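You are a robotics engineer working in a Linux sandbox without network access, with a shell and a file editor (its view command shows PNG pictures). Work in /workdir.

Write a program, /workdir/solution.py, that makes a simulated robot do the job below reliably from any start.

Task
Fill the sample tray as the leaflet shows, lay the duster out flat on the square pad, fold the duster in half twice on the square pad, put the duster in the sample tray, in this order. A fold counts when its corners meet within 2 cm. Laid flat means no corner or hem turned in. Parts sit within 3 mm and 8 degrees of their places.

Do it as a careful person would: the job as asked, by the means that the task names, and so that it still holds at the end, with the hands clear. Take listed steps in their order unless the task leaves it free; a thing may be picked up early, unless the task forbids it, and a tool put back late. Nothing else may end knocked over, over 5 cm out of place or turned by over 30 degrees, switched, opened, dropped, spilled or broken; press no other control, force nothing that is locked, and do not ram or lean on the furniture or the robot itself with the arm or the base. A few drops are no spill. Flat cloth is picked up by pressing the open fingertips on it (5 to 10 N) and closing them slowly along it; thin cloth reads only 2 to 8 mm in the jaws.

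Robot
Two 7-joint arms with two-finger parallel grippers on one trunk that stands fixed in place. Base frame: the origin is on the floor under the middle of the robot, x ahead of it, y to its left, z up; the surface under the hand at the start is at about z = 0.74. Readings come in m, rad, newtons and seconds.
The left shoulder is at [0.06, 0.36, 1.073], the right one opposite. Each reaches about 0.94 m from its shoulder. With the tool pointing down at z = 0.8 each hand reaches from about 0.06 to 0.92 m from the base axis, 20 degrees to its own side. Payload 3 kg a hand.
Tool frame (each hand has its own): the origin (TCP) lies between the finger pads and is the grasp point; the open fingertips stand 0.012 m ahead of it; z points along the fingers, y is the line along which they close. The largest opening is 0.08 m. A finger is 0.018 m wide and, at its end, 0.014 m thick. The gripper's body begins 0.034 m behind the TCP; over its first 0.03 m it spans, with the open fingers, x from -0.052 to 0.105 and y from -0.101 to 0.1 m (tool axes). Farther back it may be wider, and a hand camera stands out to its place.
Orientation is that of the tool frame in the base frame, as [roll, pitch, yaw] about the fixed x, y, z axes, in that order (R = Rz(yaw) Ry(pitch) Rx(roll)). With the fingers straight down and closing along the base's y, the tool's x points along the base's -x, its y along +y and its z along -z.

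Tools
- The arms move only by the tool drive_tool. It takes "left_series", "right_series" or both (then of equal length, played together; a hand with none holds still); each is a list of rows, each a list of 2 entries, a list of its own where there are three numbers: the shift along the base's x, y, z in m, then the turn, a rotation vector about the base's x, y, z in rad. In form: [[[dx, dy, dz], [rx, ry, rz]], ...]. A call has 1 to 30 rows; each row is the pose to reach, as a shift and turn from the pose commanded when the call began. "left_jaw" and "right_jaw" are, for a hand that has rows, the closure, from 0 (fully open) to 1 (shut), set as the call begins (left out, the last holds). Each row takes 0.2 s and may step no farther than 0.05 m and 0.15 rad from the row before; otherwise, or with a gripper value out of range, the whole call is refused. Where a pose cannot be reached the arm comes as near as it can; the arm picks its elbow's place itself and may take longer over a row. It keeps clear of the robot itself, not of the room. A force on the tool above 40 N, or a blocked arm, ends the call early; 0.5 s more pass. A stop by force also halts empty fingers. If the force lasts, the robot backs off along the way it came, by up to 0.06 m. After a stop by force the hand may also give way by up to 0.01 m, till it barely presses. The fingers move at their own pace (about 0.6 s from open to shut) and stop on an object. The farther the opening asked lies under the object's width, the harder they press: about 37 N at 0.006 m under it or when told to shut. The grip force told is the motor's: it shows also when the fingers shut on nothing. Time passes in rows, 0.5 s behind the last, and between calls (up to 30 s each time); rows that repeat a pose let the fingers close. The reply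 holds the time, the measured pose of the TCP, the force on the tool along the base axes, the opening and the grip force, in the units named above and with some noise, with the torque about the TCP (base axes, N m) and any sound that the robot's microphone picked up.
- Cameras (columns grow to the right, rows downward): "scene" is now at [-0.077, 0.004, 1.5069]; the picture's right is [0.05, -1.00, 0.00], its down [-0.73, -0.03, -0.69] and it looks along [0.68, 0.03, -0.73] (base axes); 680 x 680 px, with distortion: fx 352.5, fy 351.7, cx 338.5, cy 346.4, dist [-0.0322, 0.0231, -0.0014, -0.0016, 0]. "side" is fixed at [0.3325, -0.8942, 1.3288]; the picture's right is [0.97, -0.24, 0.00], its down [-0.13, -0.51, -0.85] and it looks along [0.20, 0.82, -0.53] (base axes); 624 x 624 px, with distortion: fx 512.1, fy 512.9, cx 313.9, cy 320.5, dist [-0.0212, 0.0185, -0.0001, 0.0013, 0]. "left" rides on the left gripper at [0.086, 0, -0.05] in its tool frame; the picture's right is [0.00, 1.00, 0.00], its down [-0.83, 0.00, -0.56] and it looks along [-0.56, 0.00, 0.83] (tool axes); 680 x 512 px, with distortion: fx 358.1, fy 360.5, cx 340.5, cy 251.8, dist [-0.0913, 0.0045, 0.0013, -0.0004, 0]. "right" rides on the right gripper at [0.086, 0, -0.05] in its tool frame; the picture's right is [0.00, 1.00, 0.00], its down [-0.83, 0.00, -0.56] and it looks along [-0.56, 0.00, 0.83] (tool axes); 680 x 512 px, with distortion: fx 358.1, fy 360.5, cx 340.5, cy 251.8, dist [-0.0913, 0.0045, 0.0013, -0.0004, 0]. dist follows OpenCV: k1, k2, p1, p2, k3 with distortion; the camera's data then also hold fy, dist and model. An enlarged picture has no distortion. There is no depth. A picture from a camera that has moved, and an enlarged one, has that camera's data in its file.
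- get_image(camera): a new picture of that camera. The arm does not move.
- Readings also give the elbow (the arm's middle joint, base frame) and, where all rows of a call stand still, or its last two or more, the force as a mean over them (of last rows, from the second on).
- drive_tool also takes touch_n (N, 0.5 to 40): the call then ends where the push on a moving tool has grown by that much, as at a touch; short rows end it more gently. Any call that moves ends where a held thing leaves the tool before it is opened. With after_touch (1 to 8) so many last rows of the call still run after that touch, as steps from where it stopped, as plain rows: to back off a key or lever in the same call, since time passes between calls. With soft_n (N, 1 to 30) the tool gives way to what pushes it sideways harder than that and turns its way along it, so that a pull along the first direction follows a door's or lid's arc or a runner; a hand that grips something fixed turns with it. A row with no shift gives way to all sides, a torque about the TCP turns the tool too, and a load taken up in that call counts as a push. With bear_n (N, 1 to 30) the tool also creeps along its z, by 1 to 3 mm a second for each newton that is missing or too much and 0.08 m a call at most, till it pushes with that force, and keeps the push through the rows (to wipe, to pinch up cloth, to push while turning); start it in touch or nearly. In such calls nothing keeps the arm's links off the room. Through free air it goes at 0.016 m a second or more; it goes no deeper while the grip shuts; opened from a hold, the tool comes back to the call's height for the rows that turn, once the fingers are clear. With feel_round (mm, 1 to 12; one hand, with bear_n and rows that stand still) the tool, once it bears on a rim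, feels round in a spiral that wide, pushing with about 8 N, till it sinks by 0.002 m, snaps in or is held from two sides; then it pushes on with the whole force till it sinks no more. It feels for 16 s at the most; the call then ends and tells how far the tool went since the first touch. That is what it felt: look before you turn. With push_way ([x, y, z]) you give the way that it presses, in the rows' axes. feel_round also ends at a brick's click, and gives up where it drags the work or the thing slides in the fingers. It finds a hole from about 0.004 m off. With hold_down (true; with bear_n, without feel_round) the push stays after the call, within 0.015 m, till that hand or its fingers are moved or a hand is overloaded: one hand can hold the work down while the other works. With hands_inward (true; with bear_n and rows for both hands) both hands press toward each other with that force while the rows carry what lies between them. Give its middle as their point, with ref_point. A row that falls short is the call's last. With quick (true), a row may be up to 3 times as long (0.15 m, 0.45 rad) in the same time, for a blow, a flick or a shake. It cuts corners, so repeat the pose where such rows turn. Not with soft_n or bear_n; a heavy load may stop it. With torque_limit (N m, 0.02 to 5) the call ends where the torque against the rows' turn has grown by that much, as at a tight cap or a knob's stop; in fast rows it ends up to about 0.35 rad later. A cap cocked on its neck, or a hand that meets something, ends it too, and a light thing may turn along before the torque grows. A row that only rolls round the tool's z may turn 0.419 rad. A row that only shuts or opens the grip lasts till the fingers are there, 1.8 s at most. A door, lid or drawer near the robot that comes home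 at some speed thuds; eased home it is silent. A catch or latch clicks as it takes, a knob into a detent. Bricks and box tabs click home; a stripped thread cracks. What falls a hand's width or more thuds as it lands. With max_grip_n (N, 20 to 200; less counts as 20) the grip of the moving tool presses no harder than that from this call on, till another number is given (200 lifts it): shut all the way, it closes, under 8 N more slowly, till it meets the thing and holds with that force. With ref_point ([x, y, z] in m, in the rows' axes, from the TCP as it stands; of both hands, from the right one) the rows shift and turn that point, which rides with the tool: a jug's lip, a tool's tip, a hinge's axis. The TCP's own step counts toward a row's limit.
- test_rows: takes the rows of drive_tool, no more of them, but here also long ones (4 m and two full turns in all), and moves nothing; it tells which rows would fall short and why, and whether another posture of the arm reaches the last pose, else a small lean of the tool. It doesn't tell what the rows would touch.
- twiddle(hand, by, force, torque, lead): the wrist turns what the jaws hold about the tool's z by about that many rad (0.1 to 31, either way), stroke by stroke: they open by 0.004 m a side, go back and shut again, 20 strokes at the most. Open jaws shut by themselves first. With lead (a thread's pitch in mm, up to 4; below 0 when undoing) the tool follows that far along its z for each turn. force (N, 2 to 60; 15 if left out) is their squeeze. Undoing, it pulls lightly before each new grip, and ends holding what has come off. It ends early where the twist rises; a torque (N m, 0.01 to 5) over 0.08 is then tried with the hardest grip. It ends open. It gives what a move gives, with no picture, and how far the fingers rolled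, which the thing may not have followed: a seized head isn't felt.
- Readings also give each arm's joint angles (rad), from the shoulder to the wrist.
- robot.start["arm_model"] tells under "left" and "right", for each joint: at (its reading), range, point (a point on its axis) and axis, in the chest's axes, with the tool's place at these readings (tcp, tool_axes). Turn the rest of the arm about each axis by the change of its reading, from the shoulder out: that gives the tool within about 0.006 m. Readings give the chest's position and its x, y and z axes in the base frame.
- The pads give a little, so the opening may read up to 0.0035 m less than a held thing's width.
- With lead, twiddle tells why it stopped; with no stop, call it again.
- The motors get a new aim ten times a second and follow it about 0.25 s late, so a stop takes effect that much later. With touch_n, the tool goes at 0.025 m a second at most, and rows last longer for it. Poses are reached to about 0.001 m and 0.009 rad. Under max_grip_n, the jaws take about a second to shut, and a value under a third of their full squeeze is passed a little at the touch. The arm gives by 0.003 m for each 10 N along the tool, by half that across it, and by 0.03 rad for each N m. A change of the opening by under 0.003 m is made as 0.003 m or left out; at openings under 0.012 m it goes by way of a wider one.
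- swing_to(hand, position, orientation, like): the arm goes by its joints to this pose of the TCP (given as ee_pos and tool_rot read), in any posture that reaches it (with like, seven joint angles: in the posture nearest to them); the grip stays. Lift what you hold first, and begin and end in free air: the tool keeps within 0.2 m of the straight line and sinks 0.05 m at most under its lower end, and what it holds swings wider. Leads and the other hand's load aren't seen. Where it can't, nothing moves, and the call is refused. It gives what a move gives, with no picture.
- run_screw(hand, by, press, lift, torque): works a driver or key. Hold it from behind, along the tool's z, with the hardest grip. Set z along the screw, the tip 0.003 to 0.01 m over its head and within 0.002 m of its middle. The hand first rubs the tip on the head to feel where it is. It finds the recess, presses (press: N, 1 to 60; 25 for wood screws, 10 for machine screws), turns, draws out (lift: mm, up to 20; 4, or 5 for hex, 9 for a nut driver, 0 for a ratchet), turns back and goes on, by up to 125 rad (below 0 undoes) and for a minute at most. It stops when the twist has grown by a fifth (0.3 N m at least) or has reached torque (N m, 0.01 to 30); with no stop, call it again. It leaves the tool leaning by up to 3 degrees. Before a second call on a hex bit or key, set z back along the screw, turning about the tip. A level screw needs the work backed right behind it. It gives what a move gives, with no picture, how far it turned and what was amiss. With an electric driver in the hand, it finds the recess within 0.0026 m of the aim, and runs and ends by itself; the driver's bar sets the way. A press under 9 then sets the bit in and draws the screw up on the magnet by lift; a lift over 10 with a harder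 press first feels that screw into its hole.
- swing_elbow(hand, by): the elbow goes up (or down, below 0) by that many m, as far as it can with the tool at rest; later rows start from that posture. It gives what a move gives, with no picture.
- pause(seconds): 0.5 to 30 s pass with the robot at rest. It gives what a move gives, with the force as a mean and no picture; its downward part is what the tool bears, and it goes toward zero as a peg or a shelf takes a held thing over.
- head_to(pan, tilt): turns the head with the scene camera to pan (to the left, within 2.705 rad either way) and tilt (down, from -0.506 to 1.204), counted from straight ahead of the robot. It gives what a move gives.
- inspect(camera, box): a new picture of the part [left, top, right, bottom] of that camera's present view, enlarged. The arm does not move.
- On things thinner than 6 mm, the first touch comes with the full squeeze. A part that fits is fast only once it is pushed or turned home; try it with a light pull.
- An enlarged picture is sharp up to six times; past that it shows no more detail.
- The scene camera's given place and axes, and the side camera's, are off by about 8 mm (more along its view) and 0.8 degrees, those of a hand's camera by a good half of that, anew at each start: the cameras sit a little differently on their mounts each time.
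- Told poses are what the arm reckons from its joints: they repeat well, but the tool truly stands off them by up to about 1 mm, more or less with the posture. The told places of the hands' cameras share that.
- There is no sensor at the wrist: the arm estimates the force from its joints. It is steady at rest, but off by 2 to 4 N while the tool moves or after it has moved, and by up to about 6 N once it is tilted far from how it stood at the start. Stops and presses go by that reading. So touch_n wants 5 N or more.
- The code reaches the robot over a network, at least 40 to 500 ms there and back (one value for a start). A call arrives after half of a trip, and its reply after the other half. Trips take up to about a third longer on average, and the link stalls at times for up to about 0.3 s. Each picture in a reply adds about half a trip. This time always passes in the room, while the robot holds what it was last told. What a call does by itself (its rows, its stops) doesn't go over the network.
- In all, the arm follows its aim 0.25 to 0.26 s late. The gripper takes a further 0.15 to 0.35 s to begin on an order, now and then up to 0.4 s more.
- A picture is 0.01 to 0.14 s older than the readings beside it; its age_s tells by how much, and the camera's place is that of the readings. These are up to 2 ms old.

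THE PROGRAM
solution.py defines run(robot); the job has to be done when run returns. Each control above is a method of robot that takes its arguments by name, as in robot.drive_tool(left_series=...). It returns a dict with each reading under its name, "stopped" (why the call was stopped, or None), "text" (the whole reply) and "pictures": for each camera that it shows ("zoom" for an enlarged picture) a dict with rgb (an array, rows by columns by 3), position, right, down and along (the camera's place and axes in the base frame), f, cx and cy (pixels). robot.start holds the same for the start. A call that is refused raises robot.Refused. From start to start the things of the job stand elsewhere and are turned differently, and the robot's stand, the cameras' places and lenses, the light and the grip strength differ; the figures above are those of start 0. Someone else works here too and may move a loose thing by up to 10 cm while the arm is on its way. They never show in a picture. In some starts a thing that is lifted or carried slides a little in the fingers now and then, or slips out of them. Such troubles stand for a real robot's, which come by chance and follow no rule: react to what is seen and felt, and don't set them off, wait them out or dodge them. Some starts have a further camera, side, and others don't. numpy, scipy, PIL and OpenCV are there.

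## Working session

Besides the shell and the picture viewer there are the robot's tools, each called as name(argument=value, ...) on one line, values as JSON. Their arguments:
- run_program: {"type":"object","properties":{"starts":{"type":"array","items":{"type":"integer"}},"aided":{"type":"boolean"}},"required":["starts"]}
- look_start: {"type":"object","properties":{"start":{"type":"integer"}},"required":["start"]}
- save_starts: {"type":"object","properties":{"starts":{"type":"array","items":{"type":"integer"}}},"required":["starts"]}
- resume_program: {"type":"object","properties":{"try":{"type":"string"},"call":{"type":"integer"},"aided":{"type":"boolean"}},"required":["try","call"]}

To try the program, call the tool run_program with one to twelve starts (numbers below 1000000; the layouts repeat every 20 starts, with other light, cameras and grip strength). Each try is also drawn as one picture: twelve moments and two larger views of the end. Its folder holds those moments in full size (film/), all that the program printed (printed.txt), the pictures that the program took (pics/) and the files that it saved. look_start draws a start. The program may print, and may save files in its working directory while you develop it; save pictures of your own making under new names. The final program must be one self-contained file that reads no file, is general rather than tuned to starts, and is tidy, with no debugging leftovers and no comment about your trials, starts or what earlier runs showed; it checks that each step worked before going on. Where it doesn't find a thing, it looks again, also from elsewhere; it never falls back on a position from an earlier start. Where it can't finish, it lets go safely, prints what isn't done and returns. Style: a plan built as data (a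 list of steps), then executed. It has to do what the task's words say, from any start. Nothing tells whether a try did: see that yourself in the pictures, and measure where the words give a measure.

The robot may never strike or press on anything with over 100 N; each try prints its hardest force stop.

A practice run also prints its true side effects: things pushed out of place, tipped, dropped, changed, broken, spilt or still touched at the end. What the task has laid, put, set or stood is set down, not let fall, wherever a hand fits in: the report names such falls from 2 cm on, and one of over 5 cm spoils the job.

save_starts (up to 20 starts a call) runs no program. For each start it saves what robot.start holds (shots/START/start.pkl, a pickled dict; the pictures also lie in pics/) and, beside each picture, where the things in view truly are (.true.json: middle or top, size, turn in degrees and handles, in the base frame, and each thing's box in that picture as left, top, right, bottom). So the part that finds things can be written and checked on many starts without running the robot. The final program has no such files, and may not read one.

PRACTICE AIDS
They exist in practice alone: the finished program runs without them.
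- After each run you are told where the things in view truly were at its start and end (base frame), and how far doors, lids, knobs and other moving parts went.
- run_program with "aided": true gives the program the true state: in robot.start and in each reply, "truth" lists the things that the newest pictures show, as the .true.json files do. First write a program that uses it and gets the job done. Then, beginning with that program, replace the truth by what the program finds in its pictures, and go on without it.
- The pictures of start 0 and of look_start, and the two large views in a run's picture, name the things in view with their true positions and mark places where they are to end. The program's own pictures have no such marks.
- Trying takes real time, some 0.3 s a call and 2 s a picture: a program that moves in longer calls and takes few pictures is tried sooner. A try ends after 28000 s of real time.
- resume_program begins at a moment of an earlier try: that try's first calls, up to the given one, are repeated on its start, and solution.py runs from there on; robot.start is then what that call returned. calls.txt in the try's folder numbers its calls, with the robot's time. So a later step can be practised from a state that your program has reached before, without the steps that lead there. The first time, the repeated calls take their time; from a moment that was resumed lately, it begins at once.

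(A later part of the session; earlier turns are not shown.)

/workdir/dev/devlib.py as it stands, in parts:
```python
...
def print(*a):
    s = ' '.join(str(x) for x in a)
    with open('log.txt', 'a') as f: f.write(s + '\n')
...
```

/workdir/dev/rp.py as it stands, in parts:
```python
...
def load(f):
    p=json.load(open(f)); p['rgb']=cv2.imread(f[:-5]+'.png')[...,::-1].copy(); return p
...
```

```bash
cd /workdir; cp dev/final_1425.py solution.py; d=$(ls -d runs/* | tail -1); echo $d; grep -v "^   \[.*get_image" $d/log.txt | grep -v "^STEP\|^At .* seat the [^r]" | cut -c1-200 | tail -90
```

```text
runs/074_start216
  NOTE fallen [ 0.429  -0.4339  0.754 ] [0. 0.]
   [106] t=478.4 drive_tool {} Rx9 [0.4251, -0.4366, 0.8103] F[1.1, 1.5, 2.0] o=0.0798/0.1
   [107] t=479.8 drive_tool {'right_jaw': 0.515} Rx3 [0.4254, -0.4367, 0.7839] F[2.3, 1.5, 1.3] o=0.0386/0.0
   [108] t=481.6 drive_tool {'touch_n': 7} Rx1 [0.4246, -0.4364, 0.7576] F[2.7, 0.1, 0.5] o=0.0386/0.1
   [109] t=482.9 drive_tool {'right_jaw': 1.0} Rx1 [0.4245, -0.4364, 0.7575] F[3.0, 0.2, 0.4] o=0.0252/33.6
   [110] t=484.2 drive_tool {} Rx3 [0.4253, -0.4366, 0.8002] F[2.9, 0.6, 1.5] o=0.0252/33.0
   [111] t=488.6 drive_tool {} Rx22 [0.4302, -0.4378, 0.8061] F[4.1, 0.2, 2.0] o=0.0252/32.8 right hand out of reach, approached as far as the arm can: row 17 (row 17: joint 2, 5, 7 at its end (1 is a
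   [112] t=489.4 drive_tool {'touch_n': 5} Rx6 [0.4313, -0.4367, 0.8061] F[3.8, 0.5, 1.5] o=0.0252/33.1 right hand out of reach, approached as far as the arm can: row 1 (row 1: joint 2, 5, 7 at its en
   [113] t=491.0 drive_tool {'right_jaw': 0.577} Rx1 [0.4313, -0.4367, 0.806] F[3.8, 0.5, 1.6] o=0.0342/0.1
   [114] t=492.3 drive_tool {} Rx3 [0.4309, -0.4364, 0.8489] F[2.1, 0.4, 1.3] o=0.0342/0.1
   [115] t=497.6 drive_tool {'right_jaw': 0.0} Rx23 [0.4584, -0.4395, 0.9077] F[1.2, 0.7, -0.4] o=0.0801/0.1
   [116] t=497.6 inspect {'camera': 'right', 'box': [247, 175, 450, 328]}
  NOTE fallen [ 0.4355 -0.4362  0.754 ] [-0.7199 -0.858 ]
   [117] t=500.7 drive_tool {} Rx9 [0.435, -0.4362, 0.8143] F[1.9, 1.2, 0.1] o=0.0801/0.1
   [118] t=502.5 drive_tool {'right_jaw': 0.515} Rx3 [0.4358, -0.4372, 0.789] F[1.0, -0.3, -0.3] o=0.0386/0.0
   [119] t=504.3 drive_tool {'touch_n': 7} Rx1 [0.4354, -0.4367, 0.7609] F[2.0, 0.0, 0.8] o=0.0386/0.0
   [120] t=505.6 drive_tool {'right_jaw': 1.0} Rx1 [0.4344, -0.4368, 0.7608] F[2.5, 0.6, 0.0] o=0.0258/33.1
   [121] t=506.9 drive_tool {} Rx3 [0.4351, -0.4369, 0.8039] F[1.3, 0.3, 0.1] o=0.0258/32.8
   [122] t=510.9 drive_tool {} Rx20 [0.4323, -0.437, 0.8057] F[3.0, 0.7, -0.2] o=0.0258/33.3 right hand out of reach, approached as far as the arm can: row 15 (row 15: joint 2, 7 at its end (1 is at t
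   [123] t=511.8 drive_tool {'touch_n': 5} Rx6 [0.4324, -0.4359, 0.8046] F[2.2, 1.4, -0.5] o=0.0258/33.6 right hand out of reach, approached as far as the arm can: row 1 (row 1: joint 2, 7 at its end 
   [124] t=513.0 drive_tool {'right_jaw': 0.577} Rx1 [0.4319, -0.436, 0.8047] F[2.4, 1.2, -0.5] o=0.0339/0.1
   [125] t=514.3 drive_tool {} Rx3 [0.4315, -0.4358, 0.848] F[4.8, 1.0, 0.1] o=0.0339/0.0
   [126] t=519.6 drive_tool {'right_jaw': 0.0} Rx23 [0.4586, -0.4388, 0.9075] F[-0.9, 2.1, -1.6] o=0.0798/0.0
   [127] t=519.6 inspect {'camera': 'right', 'box': [245, 175, 448, 328]}
  NOTE fallen [ 0.4334 -0.4309  0.754 ] [0. 0.]
   [128] t=523.9 drive_tool {'right_jaw': 0.0} Rx14 [0.431, -0.4384, 0.8122] F[0.7, 0.0, -0.4] o=0.0798/0.1
   [130] t=526.0 drive_tool {'right_jaw': 0.515} Rx3 [0.4342, -0.4376, 0.7907] F[0.7, 2.2, -0.5] o=0.0384/0.2
   [131] t=527.9 drive_tool {'touch_n': 7} Rx1 [0.4346, -0.4376, 0.7626] F[0.6, 1.0, 1.0] o=0.0384/0.1
   [132] t=529.1 drive_tool {'right_jaw': 1.0} Rx1 [0.4346, -0.4376, 0.7627] F[0.2, 1.1, 1.1] o=0.0252/32.9
   [133] t=530.6 drive_tool {} Rx3 [0.4338, -0.4379, 0.8058] F[2.0, 0.6, -0.7] o=0.0252/33.2
   [134] t=533.0 drive_tool {} Rx7 [0.4151, -0.149, 0.8058] F[1.1, -1.4, -0.7] o=0.0252/32.9
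  RING red lens [-0.1026  0.59  ] 0.99 aside [-0.0803 -0.0035] slide -2.9
   [136] t=534.5 drive_tool {} Rx2 [0.4153, -0.1482, 0.7925] F[0.2, 1.1, 0.2] o=0.0252/33.6
   [137] t=535.8 drive_tool {} Rx3 [0.4151, -0.148, 0.7791] F[1.4, 0.3, -0.2] o=0.0252/32.8
   [138] t=537.2 drive_tool {'touch_n': 6} Rx5 [0.4151, -0.1481, 0.7752] F[1.7, 0.2, -0.4] o=0.0252/33.6 stopped in row 4 (right hand): the force on the tool changed by as much as was asked
  DEPTH red lens [0.1255 0.1861 7.4   ]
   [139] t=538.1 drive_tool {} Rx1 [0.415, -0.1481, 0.7796] F[1.8, 0.4, -1.5] o=0.0252/33.5
   [140] t=539.2 drive_tool {} Rx2 [0.4151, -0.1471, 0.7784] F[1.2, 0.1, -0.6] o=0.0252/33.0
   [141] t=540.6 drive_tool {'touch_n': 6} Rx5 [0.415, -0.1472, 0.7754] F[1.3, 0.7, -0.8] o=0.0252/33.2 stopped in row 3 (right hand): the force on the tool changed by as much as was asked
  DEPTH red lens [0.0255 1.0861 7.6   ]
   [142] t=541.5 drive_tool {} Rx1 [0.4149, -0.1474, 0.7787] F[1.1, 1.6, -1.7] o=0.0252/33.3
   [143] t=542.6 drive_tool {} Rx2 [0.4152, -0.1492, 0.7789] F[1.1, 2.2, -1.3] o=0.0252/33.0
   [144] t=544.0 drive_tool {'touch_n': 6} Rx5 [0.4153, -0.1494, 0.7751] F[1.4, 1.4, 0.3] o=0.0252/33.0 stopped in row 3 (right hand): the force on the tool changed by as much as was asked
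  DEPTH red lens [ 0.3255 -1.1139  7.3   ]
   [145] t=544.9 drive_tool {} Rx1 [0.4152, -0.1493, 0.7794] F[0.7, 0.7, -1.2] o=0.0252/33.2
   [146] t=546.0 drive_tool {} Rx2 [0.4137, -0.1476, 0.7784] F[0.9, 0.4, -0.5] o=0.0252/33.1
   [147] t=547.2 drive_tool {'touch_n': 6} Rx5 [0.4136, -0.1473, 0.7755] F[1.5, 0.9, -0.9] o=0.0252/33.2 stopped in row 3 (right hand): the force on the tool changed by as much as was asked
  DEPTH red lens [-1.3745  0.9861  7.7   ]
   [148] t=548.1 drive_tool {} Rx1 [0.4135, -0.1473, 0.7794] F[1.3, 0.4, -1.2] o=0.0252/32.9
   [149] t=549.2 drive_tool {} Rx2 [0.4156, -0.1493, 0.7793] F[1.2, 1.0, -1.0] o=0.0252/32.9
   [150] t=550.5 drive_tool {'touch_n': 6} Rx5 [0.4165, -0.1498, 0.7755] F[0.6, 1.1, -0.1] o=0.0252/33.5 stopped in row 3 (right hand): the force on the tool changed by as much as was asked
  DEPTH red lens [ 1.5255 -1.5139  7.7   ]
   [151] t=551.4 drive_tool {} Rx1 [0.4163, -0.1489, 0.7793] F[0.8, 2.0, -0.8] o=0.0252/32.9
   [152] t=552.5 drive_tool {} Rx2 [0.4144, -0.1488, 0.7793] F[0.9, 2.3, -0.9] o=0.0252/33.1
   [153] t=553.9 drive_tool {'touch_n': 6} Rx5 [0.4138, -0.1489, 0.7753] F[1.9, 0.6, 0.1] o=0.0252/33.1 stopped in row 3 (right hand): the force on the tool changed by as much as was asked
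  DEPTH red lens [-1.1745 -0.6139  7.5   ]
   [154] t=554.8 drive_tool {} Rx1 [0.4136, -0.1487, 0.7794] F[1.0, 1.9, -0.2] o=0.0252/32.9
   [155] t=555.8 drive_tool {} Rx2 [0.416, -0.1481, 0.7787] F[0.8, 1.7, 0.2] o=0.0252/33.2
Traceback (most recent call last):
  File "solution.py", line 2164, in run
    try: fn(Spy(robot))
         ~~^^^^^^^^^^^^
  File "solution.py", line 2182, in practice
    undone=execute(PLAN[3:16],job); print('NOTE undone',[s.name for s in undone]); park(job,*HANDS)
  File "solution.py", line 2097, in execute
    if worked(step.name, step.action, job):
       ~~~~~~^^^^^^^^^^^^^^^^^^^^^^^^^^^^^
  File "solution.py", line 2083, in worked
    action(job)
    ~~~~~~^^^^^
  File "solution.py", line 1120, in seat_part
    insert(job, part, aim_at_hole(job, part, tilt))
    ~~~~~~^^^^^^^^^^^^^^^^^^^^^^^^^^^^^^^^^^^^^^^^^
  File "solution.py", line 1099, in insert
    body.move("right", aim.shifted(UP * -0.003), touch_n=6, step=0.003)
    ~~~~~~~~~^^^^^^^^^^^^^^^^^^^^^^^^^^^^^^^^^^^^^^^^^^^^^^^^^^^^^^^^^^
  File "solution.py", line 258, in move
    return self.drive({hand: poses}, **options)
           ~~~~~~~~~~^^^^^^^^^^^^^^^^^^^^^^^^^^
  File "solution.py", line 251, in drive
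    stopped = self.call("drive_tool", **arguments)["stopped"]
              ~~~~~~~~~^^^^^^^^^^^^^^^^^^^^^^^^^^^
  File "solution.py", line 216, in call
    reply = getattr(self.robot, control)(**arguments)
  File "solution.py", line 2130, in g
    if time.time()-_T0>CAP: raise SystemError('real time cap')
                            ^^^^^^^^^^^^^^^^^^^^^^^^^^^^^^^^^^
SystemError: real time cap

real 280.7145655155182
```

```bash
cd /workdir; d=runs/074_start216; grep -v "^   \[.*get_image" $d/log.txt | grep -v "^STEP\|^At .* seat the [^r]" | cut -c1-260 | sed -n 22,112p; python3 - <<'E'
import pickle,glob
for f in sorted(glob.glob('/workdir/runs/074_start216/p*.pkl')):
    p=pickle.load(open(f,'rb'))
    for t in p['truth'] or []:
        if 'red' in t['name']: print(f[-7:-4],t['centre'],t['tilt'])
E
```

```text
   [27] t=369.9 drive_tool {'touch_n': 7} Rx1 [0.5558, -0.5389, 0.7625] F[1.1, 1.5, 0.6] o=0.0389/0.0
   [28] t=371.2 drive_tool {'right_jaw': 1.0} Rx1 [0.5558, -0.5388, 0.7626] F[1.2, 1.5, 0.5] o=0.0249/33.2
   [29] t=372.5 drive_tool {} Rx3 [0.5555, -0.5392, 0.8064] F[1.6, 1.2, -0.8] o=0.0249/33.2
   [30] t=375.5 drive_tool {} Rx10 [0.4156, -0.1491, 0.8059] F[1.3, 0.8, -1.2] o=0.0249/33.2
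  RING red lens [ 0.2938 -0.0708] 0.99 aside [-1.5979 -0.059 ] slide -2.3
   [32] t=376.9 drive_tool {} Rx2 [0.4158, -0.1494, 0.7923] F[1.1, 0.4, -0.2] o=0.0249/33.3
   [33] t=378.2 drive_tool {} Rx3 [0.417, -0.1486, 0.7789] F[0.3, -0.1, -0.2] o=0.0249/32.9
   [34] t=379.5 drive_tool {'touch_n': 6} Rx5 [0.4165, -0.1487, 0.7755] F[0.7, 0.2, -0.2] o=0.0249/32.7 stopped in row 3 (right hand): the force on the tool changed by as much as was asked
  DEPTH red lens [-0.1713  0.1337  7.7   ]
   [35] t=380.4 drive_tool {} Rx1 [0.4168, -0.1485, 0.7789] F[0.1, 0.7, -0.8] o=0.0249/32.9
   [36] t=381.5 drive_tool {} Rx2 [0.4168, -0.1475, 0.779] F[0.1, 0.6, 0.1] o=0.0249/32.5
   [37] t=382.8 drive_tool {'touch_n': 6} Rx5 [0.4163, -0.1475, 0.7753] F[1.2, 0.4, 0.0] o=0.0249/32.7 stopped in row 3 (right hand): the force on the tool changed by as much as was asked
  DEPTH red lens [-0.3713  1.3337  7.5   ]
   [38] t=383.8 drive_tool {} Rx1 [0.4165, -0.1476, 0.7794] F[0.6, 2.0, -0.6] o=0.0249/33.2
   [39] t=384.9 drive_tool {} Rx2 [0.4169, -0.1499, 0.7782] F[1.1, 0.5, 0.5] o=0.0249/33.4
   [40] t=386.1 drive_tool {'touch_n': 6} Rx5 [0.4171, -0.1501, 0.7755] F[1.5, 0.4, -0.2] o=0.0249/33.0 stopped in row 3 (right hand): the force on the tool changed by as much as was asked
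  DEPTH red lens [ 0.4287 -1.2663  7.7   ]
   [41] t=387.0 drive_tool {} Rx1 [0.417, -0.15, 0.7797] F[0.4, 0.2, -0.5] o=0.0249/33.0
   [42] t=388.1 drive_tool {} Rx2 [0.4161, -0.1481, 0.7786] F[1.0, -0.7, -0.5] o=0.0249/33.2
   [43] t=389.5 drive_tool {'touch_n': 6} Rx5 [0.4155, -0.1481, 0.7752] F[1.7, 0.2, 0.4] o=0.0249/33.1 stopped in row 3 (right hand): the force on the tool changed by as much as was asked
  DEPTH red lens [-1.1713  0.7337  7.4   ]
   [44] t=390.4 drive_tool {} Rx1 [0.4158, -0.1483, 0.7788] F[2.9, 0.7, -0.3] o=0.0249/32.9
   [45] t=391.5 drive_tool {} Rx2 [0.4174, -0.1496, 0.7786] F[3.0, 1.3, 0.2] o=0.0249/33.2
   [46] t=392.8 drive_tool {'touch_n': 6} Rx5 [0.4174, -0.1497, 0.7753] F[2.6, 0.2, 1.4] o=0.0249/33.4 stopped in row 3 (right hand): the force on the tool changed by as much as was asked
  DEPTH red lens [ 0.7287 -0.8663  7.5   ]
   [47] t=393.7 drive_tool {} Rx1 [0.4172, -0.1494, 0.7788] F[2.1, 0.8, 0.8] o=0.0249/32.9
   [48] t=394.8 drive_tool {} Rx2 [0.4162, -0.1495, 0.7787] F[2.4, 2.0, 0.1] o=0.0249/32.7
   [49] t=396.2 drive_tool {'touch_n': 6} Rx5 [0.4161, -0.1494, 0.7751] F[3.6, 1.3, 0.8] o=0.0249/32.8 stopped in row 3 (right hand): the force on the tool changed by as much as was asked
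  DEPTH red lens [-0.5713 -0.5663  7.3   ]
   [50] t=397.1 drive_tool {} Rx1 [0.4161, -0.1493, 0.7792] F[2.6, 0.0, -1.2] o=0.0249/33.3
   [51] t=398.2 drive_tool {} Rx2 [0.4169, -0.1487, 0.778] F[1.7, 0.8, -0.2] o=0.0249/32.5
   [52] t=399.4 drive_tool {'touch_n': 6} Rx5 [0.4175, -0.1484, 0.7753] F[2.1, -0.2, 0.4] o=0.0249/32.8 stopped in row 3 (right hand): the force on the tool changed by as much as was asked
  DEPTH red lens [0.8287 0.4337 7.5   ]
   [53] t=400.3 drive_tool {} Rx1 [0.4174, -0.1483, 0.7787] F[2.3, -1.1, -0.3] o=0.0249/33.1
   [54] t=401.4 drive_tool {} Rx2 [0.4151, -0.1468, 0.7791] F[2.0, 0.5, -0.2] o=0.0249/32.9
   [55] t=402.8 drive_tool {'touch_n': 6} Rx5 [0.4161, -0.1471, 0.775] F[2.1, 0.3, 1.6] o=0.0249/32.8 stopped in row 3 (right hand): the force on the tool changed by as much as was asked
  DEPTH red lens [-0.5713  1.7337  7.2   ]
   [56] t=403.7 drive_tool {} Rx1 [0.4154, -0.1467, 0.7788] F[2.2, 1.7, 0.0] o=0.0249/32.7
   [57] t=404.8 drive_tool {} Rx2 [0.4183, -0.1503, 0.7788] F[1.5, 1.8, -0.7] o=0.0249/33.2
   [58] t=406.3 drive_tool {'touch_n': 6} Rx5 [0.4184, -0.1509, 0.7754] F[1.9, 1.0, 0.8] o=0.0249/33.1 stopped in row 3 (right hand): the force on the tool changed by as much as was asked
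  DEPTH red lens [ 1.7287 -2.0663  7.6   ]
   [59] t=407.2 drive_tool {} Rx1 [0.4183, -0.1504, 0.779] F[2.4, 0.9, 0.2] o=0.0249/32.7
   [60] t=408.3 drive_tool {} Rx2 [0.4144, -0.1495, 0.779] F[2.5, -0.2, -1.1] o=0.0249/33.7
   [61] t=409.6 drive_tool {'touch_n': 6} Rx5 [0.4143, -0.1494, 0.7754] F[2.1, 0.9, -0.7] o=0.0249/32.7 stopped in row 3 (right hand): the force on the tool changed by as much as was asked
  DEPTH red lens [-2.3713 -0.5663  7.6   ]
   [62] t=410.4 drive_tool {} Rx1 [0.414, -0.1482, 0.7792] F[1.9, 1.2, -2.3] o=0.0249/32.7
   [63] t=411.5 drive_tool {} Rx2 [0.4184, -0.1495, 0.7782] F[0.5, 1.9, -0.7] o=0.0249/33.2
   [64] t=412.9 drive_tool {'touch_n': 6} Rx5 [0.4195, -0.1494, 0.7751] F[1.0, 1.9, -0.5] o=0.0249/33.5 stopped in row 3 (right hand): the force on the tool changed by as much as was asked
  DEPTH red lens [ 2.8287 -0.5663  7.3   ]
   [65] t=413.8 drive_tool {} Rx1 [0.4194, -0.1496, 0.7795] F[0.4, 1.4, -1.3] o=0.0249/33.1
   [66] t=414.9 drive_tool {} Rx2 [0.4156, -0.1503, 0.778] F[1.4, 0.5, -1.2] o=0.0249/32.7
   [67] t=416.2 drive_tool {'touch_n': 6} Rx5 [0.4156, -0.1508, 0.7748] F[1.9, 0.2, 0.1] o=0.0249/33.2 stopped in row 3 (right hand): the force on the tool changed by as much as was asked
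  DEPTH red lens [-1.0713 -1.9663  7.    ]
   [68] t=417.1 drive_tool {} Rx1 [0.4155, -0.1508, 0.7785] F[2.0, 0.4, -1.2] o=0.0249/32.6
   [69] t=418.3 drive_tool {} Rx2 [0.4175, -0.1468, 0.7795] F[1.4, 0.8, -1.0] o=0.0249/32.8
   [70] t=419.6 drive_tool {'touch_n': 6} Rx5 [0.4175, -0.1469, 0.7752] F[-0.2, 0.9, 0.4] o=0.0249/33.1 stopped in row 3 (right hand): the force on the tool changed by as much as was asked
  DEPTH red lens [0.8287 1.9337 7.4   ]
   [71] t=420.5 drive_tool {} Rx1 [0.4177, -0.1469, 0.7795] F[-0.9, 1.5, -1.1] o=0.0249/33.4
Could not seat the red lens: it does not go into its hole.
   [72] t=421.4 drive_tool {} Rx1 [0.4181, -0.1465, 0.8083] F[1.3, 2.1, -1.7] o=0.0249/33.2
   [73] t=424.6 drive_tool {} Rx7 [0.4297, -0.4382, 0.8061] F[3.2, 0.7, 1.2] o=0.0162/33.2
   [74] t=427.2 drive_tool {'touch_n': 5} Rx2 [0.4314, -0.4386, 0.767] F[0.1, 0.3, 1.2] o=0.0162/33.1 stopped in row 2 (right hand): the force on the tool changed by as much as was asked
   [75] t=428.5 drive_tool {'right_jaw': 0.577} Rx1 [0.4315, -0.4386, 0.767] F[0.3, -0.1, -0.3] o=0.0342/0.1
   [76] t=430.6 drive_tool {} Rx3 [0.4312, -0.4392, 0.8101] F[1.8, 2.1, 0.1] o=0.0342/0.0
   [77] t=431.8 drive_tool {} Rx2 [0.4309, -0.439, 0.8604] F[1.3, 1.8, -0.4] o=0.0342/0.2
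   [78] t=435.3 drive_tool {'right_jaw': 0.0} Rx14 [0.4412, -0.2593, 0.9278] F[1.4, 1.3, -2.0] o=0.0795/0.0
  NOTE tray [ 0.55   -0.2583  0.0022] [(0.2, 0.94), (0.0, 0.98), (0.4, 0.7), (0.2, 0.98), (0.1, 0.94), (0.0, 0.98), (0.2, 0.98), (0.0, 0.98), (0.1, 0.98), (0.1, 0.99), (0.1, 0.99)]
At 435 s: find the parts.
   [80] t=438.7 drive_tool {'right_jaw': 0.0} Rx7 [0.4607, -0.5373, 0.9542] F[2.8, 0.2, -2.0] o=0.0795/0.0
   [82] t=441.7 drive_tool {'right_jaw': 0.0} Rx5 [0.6491, -0.5489, 0.9541] F[1.9, 1.8, -1.1] o=0.0795/0.0
   [84] t=444.7 drive_tool {'right_jaw': 0.0} Rx5 [0.7358, -0.3785, 0.9779] F[0.2, 1.6, -0.9] o=0.0795/0.1
At 445 s: seat the red lens.
   [86] t=448.1 drive_tool {'right_jaw': 0.0} Rx7 [0.4596, -0.4369, 0.9075] F[1.3, 0.2, -0.2] o=0.0795/0.1
   [87] t=448.1 inspect {'camera': 'right', 'box': [243, 173, 447, 327]}
  NOTE fallen [ 0.4306 -0.4332  0.754 ] [0. 0.]
   [88] t=452.4 drive_tool {'right_jaw': 0.0} Rx14 [0.4311, -0.4373, 0.8121] F[1.8, 1.4, 0.2] o=0.0795/0.2
   [90] t=454.6 drive_tool {'right_jaw': 0.515} Rx3 [0.4317, -0.4364, 0.7903] F[0.8, 1.4, 1.3] o=0.0392/0.0
   [91] t=457.1 drive_tool {'touch_n': 7} Rx1 [0.4319, -0.4373, 0.7627] F[1.0, 1.2, 0.8] o=0.0392/0.1
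   [92] t=458.3 drive_tool {'right_jaw': 1.0} Rx1 [0.4313, -0.4376, 0.766] F[1.2, 0.7, 3.3] o=0.0168/33.1 stopped in row 1 (right hand): the force on the tool passed its limit at 40 N (the readings are from after the stop)
   [93] t=459.6 drive_tool {'right_jaw': 0.577} Rx1 [0.4313, -0.4377, 0.766] F[1.6, 0.0, 0.7] o=0.0336/0.0
   [94] t=460.9 drive_tool {} Rx3 [0.4314, -0.4376, 0.8088] F[1.7, 1.0, -0.5] o=0.0336/0.0
Could not seat the red lens: it stands on its head.
   [95] t=462.1 drive_tool {} Rx2 [0.4314, -0.4372, 0.8593] F[1.7, -0.3, 0.3] o=0.0336/0.0
   [96] t=465.6 drive_tool {'right_jaw': 0.0} Rx14 [0.441, -0.2585, 0.9285] F[0.7, -0.1, -1.6] o=0.0798/0.0
  NOTE tray [ 0.5502 -0.2586  0.0019] [(0.2, 0.93), (0.1, 0.98), (0.5, 0.69), (0.2, 0.97), (0.1, 0.94), (0.0, 0.97), (0.2, 0.98), (0.1, 0.98), (0.1, 0.98), (0.1, 0.99), (0.2, 0.99)]
At 466 s: find the parts.
   [98] t=468.2 drive_tool {'right_jaw': 0.0} Rx7 [0.4602, -0.5387, 0.9548] F[0.1, 2.3, -2.0] o=0.0798/0.0
   [100] t=470.5 drive_tool {'right_jaw': 0.0} Rx5 [0.6501, -0.5481, 0.9534] F[0.3, -0.1, -0.2] o=0.0798/0.1
   [102] t=472.8 drive_tool {'right_jaw': 0.0} Rx5 [0.7364, -0.3786, 0.9777] F[1.8, 0.8, -1.1] o=0.0798/0.1
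At 473 s: seat the red lens.
   [104] t=475.6 drive_tool {'right_jaw': 0.0} Rx7 [0.4562, -0.4379, 0.9081] F[1.7, 1.1, -0.1] o=0.0798/0.1
001 [0.555, -0.534, 0.751] 180
005 [0.555, -0.534, 0.751] 180
007 [0.555, -0.534, 0.751] 180
009 [0.555, -0.534, 0.751] 180
011 [0.555, -0.534, 0.751] 180
013 [0.555, -0.534, 0.751] 180
015 [0.555, -0.534, 0.751] 180
017 [0.555, -0.534, 0.751] 180
019 [0.555, -0.534, 0.751] 180
021 [0.555, -0.534, 0.751] 180
023 [0.555, -0.534, 0.751] 180
025 [0.555, -0.534, 0.751] 180
031 [0.415, -0.145, 0.794] 180
079 [0.431, -0.434, 0.751] 180
081 [0.431, -0.434, 0.751] 180
083 [0.431, -0.434, 0.751] 180
085 [0.431, -0.434, 0.751] 180
087 [0.431, -0.434, 0.751] 180
089 [0.431, -0.434, 0.751] 180
097 [0.43, -0.435, 0.751] 180
099 [0.43, -0.435, 0.751] 180
101 [0.43, -0.435, 0.751] 180
103 [0.43, -0.435, 0.751] 180
105 [0.43, -0.435, 0.751] 180
116 [0.435, -0.435, 0.756] 117
127 [0.434, -0.432, 0.751] 180
129 [0.434, -0.432, 0.751] 180
135 [0.415, -0.143, 0.794] 180
```

View /workdir/runs/074_start216/film.png

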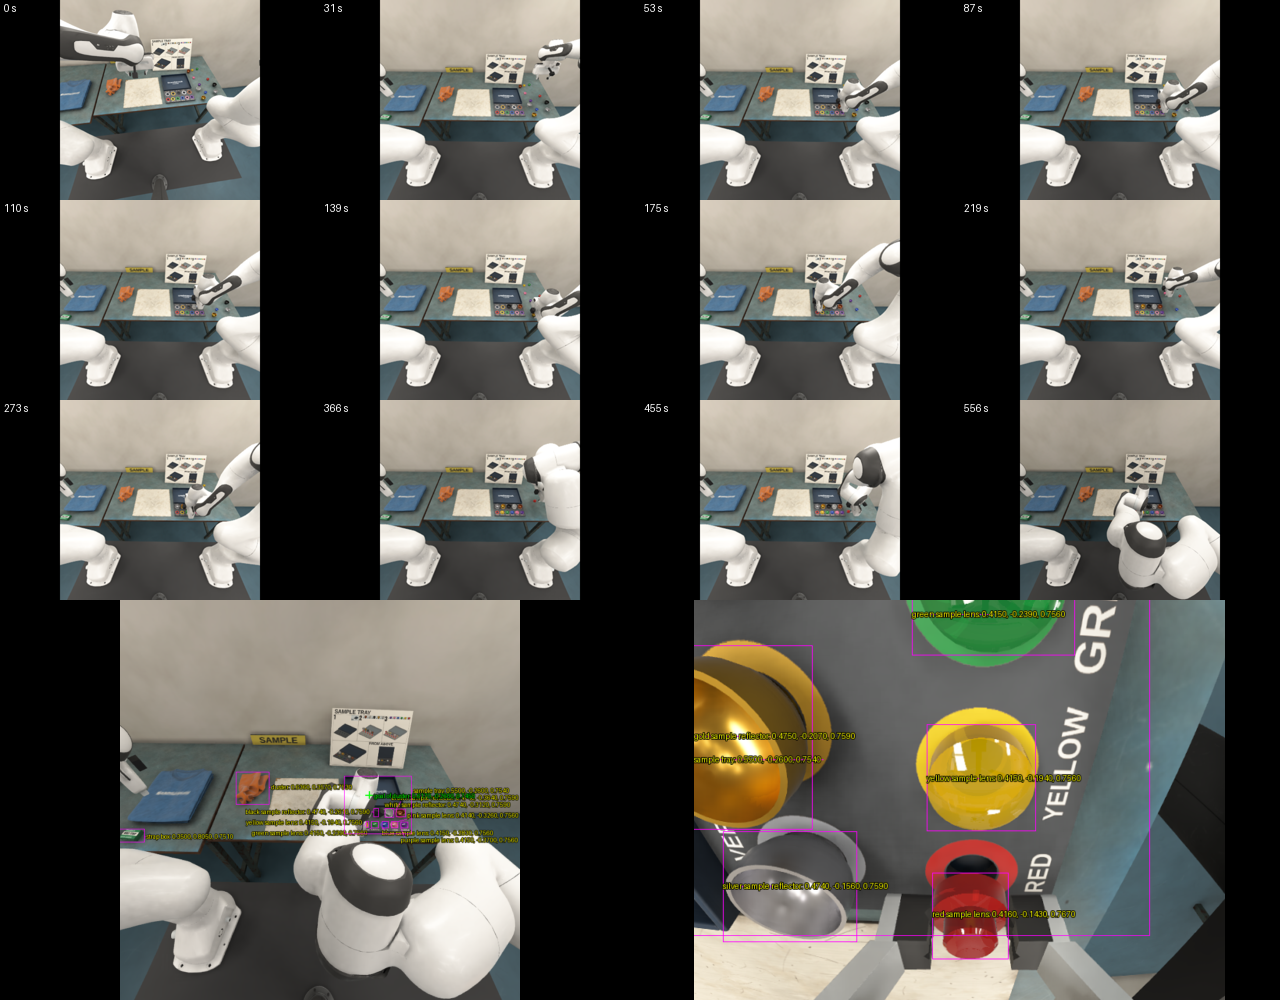

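```bash
cd /workdir; d=runs/074_start216; grep -E "^(25|26|29|30|73|74|86|88|10[4-9]|11[0-9]|12[0-6]) " $d/joints.txt | sed 's/.*| //' | cut -c1-200; grep "\[111\]" $d/log.txt; python3 - <<'E'
import pickle
s=pickle.load(open('/workdir/shots/0/start.pkl','rb'))
for j in s['arm_model']['right']['joints'] if isinstance(s['arm_model']['right'],dict) and 'joints' in s['arm_model']['right'] else [s['arm_model']['right']]: print(j)
E
grep -n "unwind" src/*.py; cat dev/off.py | head -40; grep -l "NOTE fallen" runs/*/log.txt
```

```text
[-2.552, -0.733, 2.271, 2.208, 0.988, 0.663, -2.58] e[0.304, -0.273, 1.272] p[0.5559, -0.5393, 0.7908] r[-3.14, 0.002, -1.568]
[-2.477, -0.745, 2.182, 2.215, 1.007, 0.719, -2.588] e[0.2979, -0.259, 1.2729] p[0.5555, -0.5392, 0.8064] r[-3.14, 0.002, -1.568]
[-1.424, -0.485, 2.142, 2.588, 1.002, 0.482, -1.74] e[0.101, -0.1651, 1.3319] p[0.4156, -0.1491, 0.8059] r[-3.14, 0.0, -1.571]
[-2.04, -0.456, 2.053, 2.686, 1.087, 0.464, -2.553] e[0.203, -0.238, 1.3402] p[0.4297, -0.4382, 0.8061] r[-3.138, 0.007, -1.567]
[-2.218, -0.569, 2.271, 2.618, 1.29, 0.442, -2.697] e[0.24, -0.2262, 1.311] p[0.4314, -0.4386, 0.767] r[-3.138, -0.002, -1.567]
[-1.909, -0.782, 1.7, 2.295, 0.609, 1.37, -0.686] e[0.2139, -0.1701, 1.2898] p[0.4596, -0.4369, 0.9075] r[3.141, -0.499, 3.14]
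[-2.178, -0.309, 2.157, 2.724, 0.813, 0.346, -2.353] e[0.1961, -0.2849, 1.36] p[0.4311, -0.4373, 0.8121] r[-3.142, -0.007, -1.569]
[-1.908, -0.696, 1.71, 2.32, 0.545, 1.319, -0.637] e[0.2071, -0.188, 1.3081] p[0.4562, -0.4379, 0.9081] r[-3.14, -0.494, 3.138]
[-2.231, -0.29, 2.107, 2.731, 1.798, 0.531, -2.381] e[0.1962, -0.3, 1.3641] p[0.4251, -0.4366, 0.8103] r[3.14, 0.448, -2.55]
[-2.297, -0.428, 2.189, 2.698, 1.923, 0.63, -2.45] e[0.226, -0.2741, 1.3409] p[0.4254, -0.4367, 0.7839] r[3.141, 0.452, -2.555]
[-2.334, -0.555, 2.244, 2.669, 2.021, 0.717, -2.494] e[0.252, -0.253, 1.3152] p[0.4246, -0.4364, 0.7576] r[-3.14, 0.452, -2.555]
[-2.334, -0.555, 2.244, 2.669, 2.021, 0.717, -2.496] e[0.2521, -0.252, 1.314] p[0.4245, -0.4364, 0.7575] r[-3.14, 0.452, -2.555]
[-2.264, -0.346, 2.145, 2.717, 1.857, 0.569, -2.414] e[0.208, -0.2892, 1.355] p[0.4253, -0.4366, 0.8002] r[3.141, 0.452, -2.555]
[-1.306, -1.71, 2.162, 2.939, 2.857, 1.367, -3.641] e[0.046, -0.0461, 0.9828] p[0.4302, -0.4378, 0.8061] r[-2.588, -0.48, -0.841]
[-1.295, -1.716, 2.162, 2.934, 2.852, 1.351, -3.646] e[0.0419, -0.0469, 0.9818] p[0.4313, -0.4367, 0.8061] r[-2.604, -0.494, -0.826]
[-1.295, -1.716, 2.164, 2.934, 2.852, 1.351, -3.646] e[0.0419, -0.0469, 0.9818] p[0.4313, -0.4367, 0.806] r[-2.604, -0.494, -0.826]
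[-1.283, -1.705, 2.007, 2.995, 2.695, 1.403, -3.639] e[0.0439, -0.0429, 0.9958] p[0.4309, -0.4364, 0.8489] r[-2.604, -0.492, -0.824]
[-1.887, -1.408, 1.534, 2.241, 1.002, 1.768, -1.005] e[0.235, -0.0901, 1.1268] p[0.4584, -0.4395, 0.9077] r[-3.134, -0.496, 3.134]
[-1.688, -1.295, 1.733, 2.658, 1.676, 1.3, -2.089] e[0.177, -0.0641, 1.1458] p[0.435, -0.4362, 0.8143] r[-3.141, 0.101, -2.264]
[-1.723, -1.314, 1.812, 2.637, 1.747, 1.281, -2.107] e[0.1859, -0.065, 1.1341] p[0.4358, -0.4372, 0.789] r[-3.141, 0.101, -2.265]
[-1.758, -1.326, 1.897, 2.611, 1.819, 1.248, -2.115] e[0.1949, -0.0671, 1.1239] p[0.4354, -0.4367, 0.7609] r[3.14, 0.101, -2.274]
[-1.756, -1.326, 1.897, 2.613, 1.82, 1.248, -2.117] e[0.1949, -0.0671, 1.1239] p[0.4344, -0.4368, 0.7608] r[3.14, 0.101, -2.274]
[-1.703, -1.304, 1.766, 2.646, 1.696, 1.295, -2.091] e[0.1811, -0.0641, 1.141] p[0.4351, -0.4369, 0.8039] r[3.136, 0.094, -2.265]
[-1.326, -1.723, 2.063, 2.908, 2.623, 1.382, -3.637] e[0.0558, -0.0449, 0.9869] p[0.4323, -0.437, 0.8057] r[-2.737, -0.433, -0.757]
[-1.326, -1.723, 2.066, 2.908, 2.627, 1.386, -3.646] e[0.0558, -0.0449, 0.9869] p[0.4324, -0.4359, 0.8046] r[-2.736, -0.431, -0.749]
[-1.319, -1.719, 2.072, 2.909, 2.635, 1.374, -3.648] e[0.054, -0.0449, 0.9871] p[0.4319, -0.436, 0.8047] r[-2.737, -0.44, -0.749]
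[-1.307, -1.723, 1.916, 2.962, 2.48, 1.433, -3.637] e[0.055, -0.0419, 0.9981] p[0.4315, -0.4358, 0.848] r[-2.739, -0.44, -0.747]
[-1.888, -1.415, 1.532, 2.238, 1.005, 1.778, -1.009] e[0.236, -0.0902, 1.125] p[0.4586, -0.4388, 0.9075] r[-3.138, -0.499, 3.136]
   [111] t=488.6 drive_tool {} Rx22 [0.4302, -0.4378, 0.8061] F[4.1, 0.2, 2.0] o=0.0252/32.8 right hand out of reach, approached as far as the arm can: row 17 (row 17: joint 2, 5, 7 at its end (1 is at the shoulder); short by 0.002 m and 0.122 rad)
{'at': [0.02269, -0.16389, 0.00471, 2.25601, 0.0007, 1.04964, 0.02705], 'range': [[-2.86234, 2.86234], [-1.72788, 1.72788], [-2.86234, 2.86234], [0.10472, 3.03687], [-2.86234, 2.86234], [-0.57596, 3.12414], [-3.64774, 2.07694]], 'point': [[0.06, -0.36, 0.0], [0.06, -0.36, 0.0], [0.0085, -0.3612, 0.3118], [0.0898, -0.3589, 0.3252], [0.4638, -0.3488, 0.2055], [0.4638, -0.3488, 0.2055], [0.5517, -0.3464, 0.0985]], 'axis': [[0.0, 0.0, 1.0], [-0.0228, 0.9997, 0.0], [-0.1631, -0.0037, 0.9866], [-0.0274, 0.9996, -0.0008], [0.8668, 0.0234, -0.4981], [-0.027, 0.9996, -0.0001], [-0.0003, -0.0001, -1.0]], 'slides': [False, False, False, False, False, False, False], 'tcp': [0.5517, -0.3464, -0.0015], 'tool_axes': [[-1.0, 0.0001, 0.0003], [0.0001, 1.0, -0.0001], [-0.0003, -0.0001, -1.0]]}
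src/d_survey.py:40:def unwind(job, slack):
src/f_shape.py:169:                    unwind(job, 0.4)
import sys,re,glob,pickle,os; sys.path.insert(0,'/tmp')
from S import *
np.set_printoptions(precision=2,suppress=True,linewidth=200)
P={p.name:p for p in PARTS}
def vec(s): return np.array([float(x) for x in re.split(r'[ ,]+',s.strip())])
def pic(d,n):
    p=pickle.load(open(f'{d}/p{n:03d}.pkl','rb')); p['rgb']=cv2.imdecode(p['rgb'],1); return p
def true(p,part):
    return next((t for t in p['truth'] if t['name']==part.name.replace('copper','brown').replace(' ',' sample ')),None)
def num(l): return int(re.search(r'\[(\d+)\]',l).group(1))
def setup(d):
    L=open(d+'/log.txt').read().split('\n'); f='/tmp/cal_'+os.path.basename(d)
    if not os.path.exists(f):
        ps=[pic(d,num(l)) for l in L if "get_image {'camera': 'right'}" in l][:4]
        t=next(t for t in ps[0]['truth'] if t['name']=='sample tray' and 'centre' in t); fr=np.array([*t['centre'][:2],0.])
        pickle.dump(calibrate([(p,m) for p in ps for m in [see_rings(View(p),fr)] if len(m)>=4],fr,RING_Z),open(f,'wb'))
    return (L,*pickle.load(open(f,'rb')))
def dirs(*pats): return [d for p in pats for d in sorted(glob.glob('/workdir/runs/'+p))]
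runs/067_start43/log.txt
runs/067_start44/log.txt
runs/067_start50/log.txt
runs/067_start51/log.txt
runs/067_start55/log.txt
runs/068_start123/log.txt
runs/073_start216/log.txt
runs/074_start216/log.txt
```

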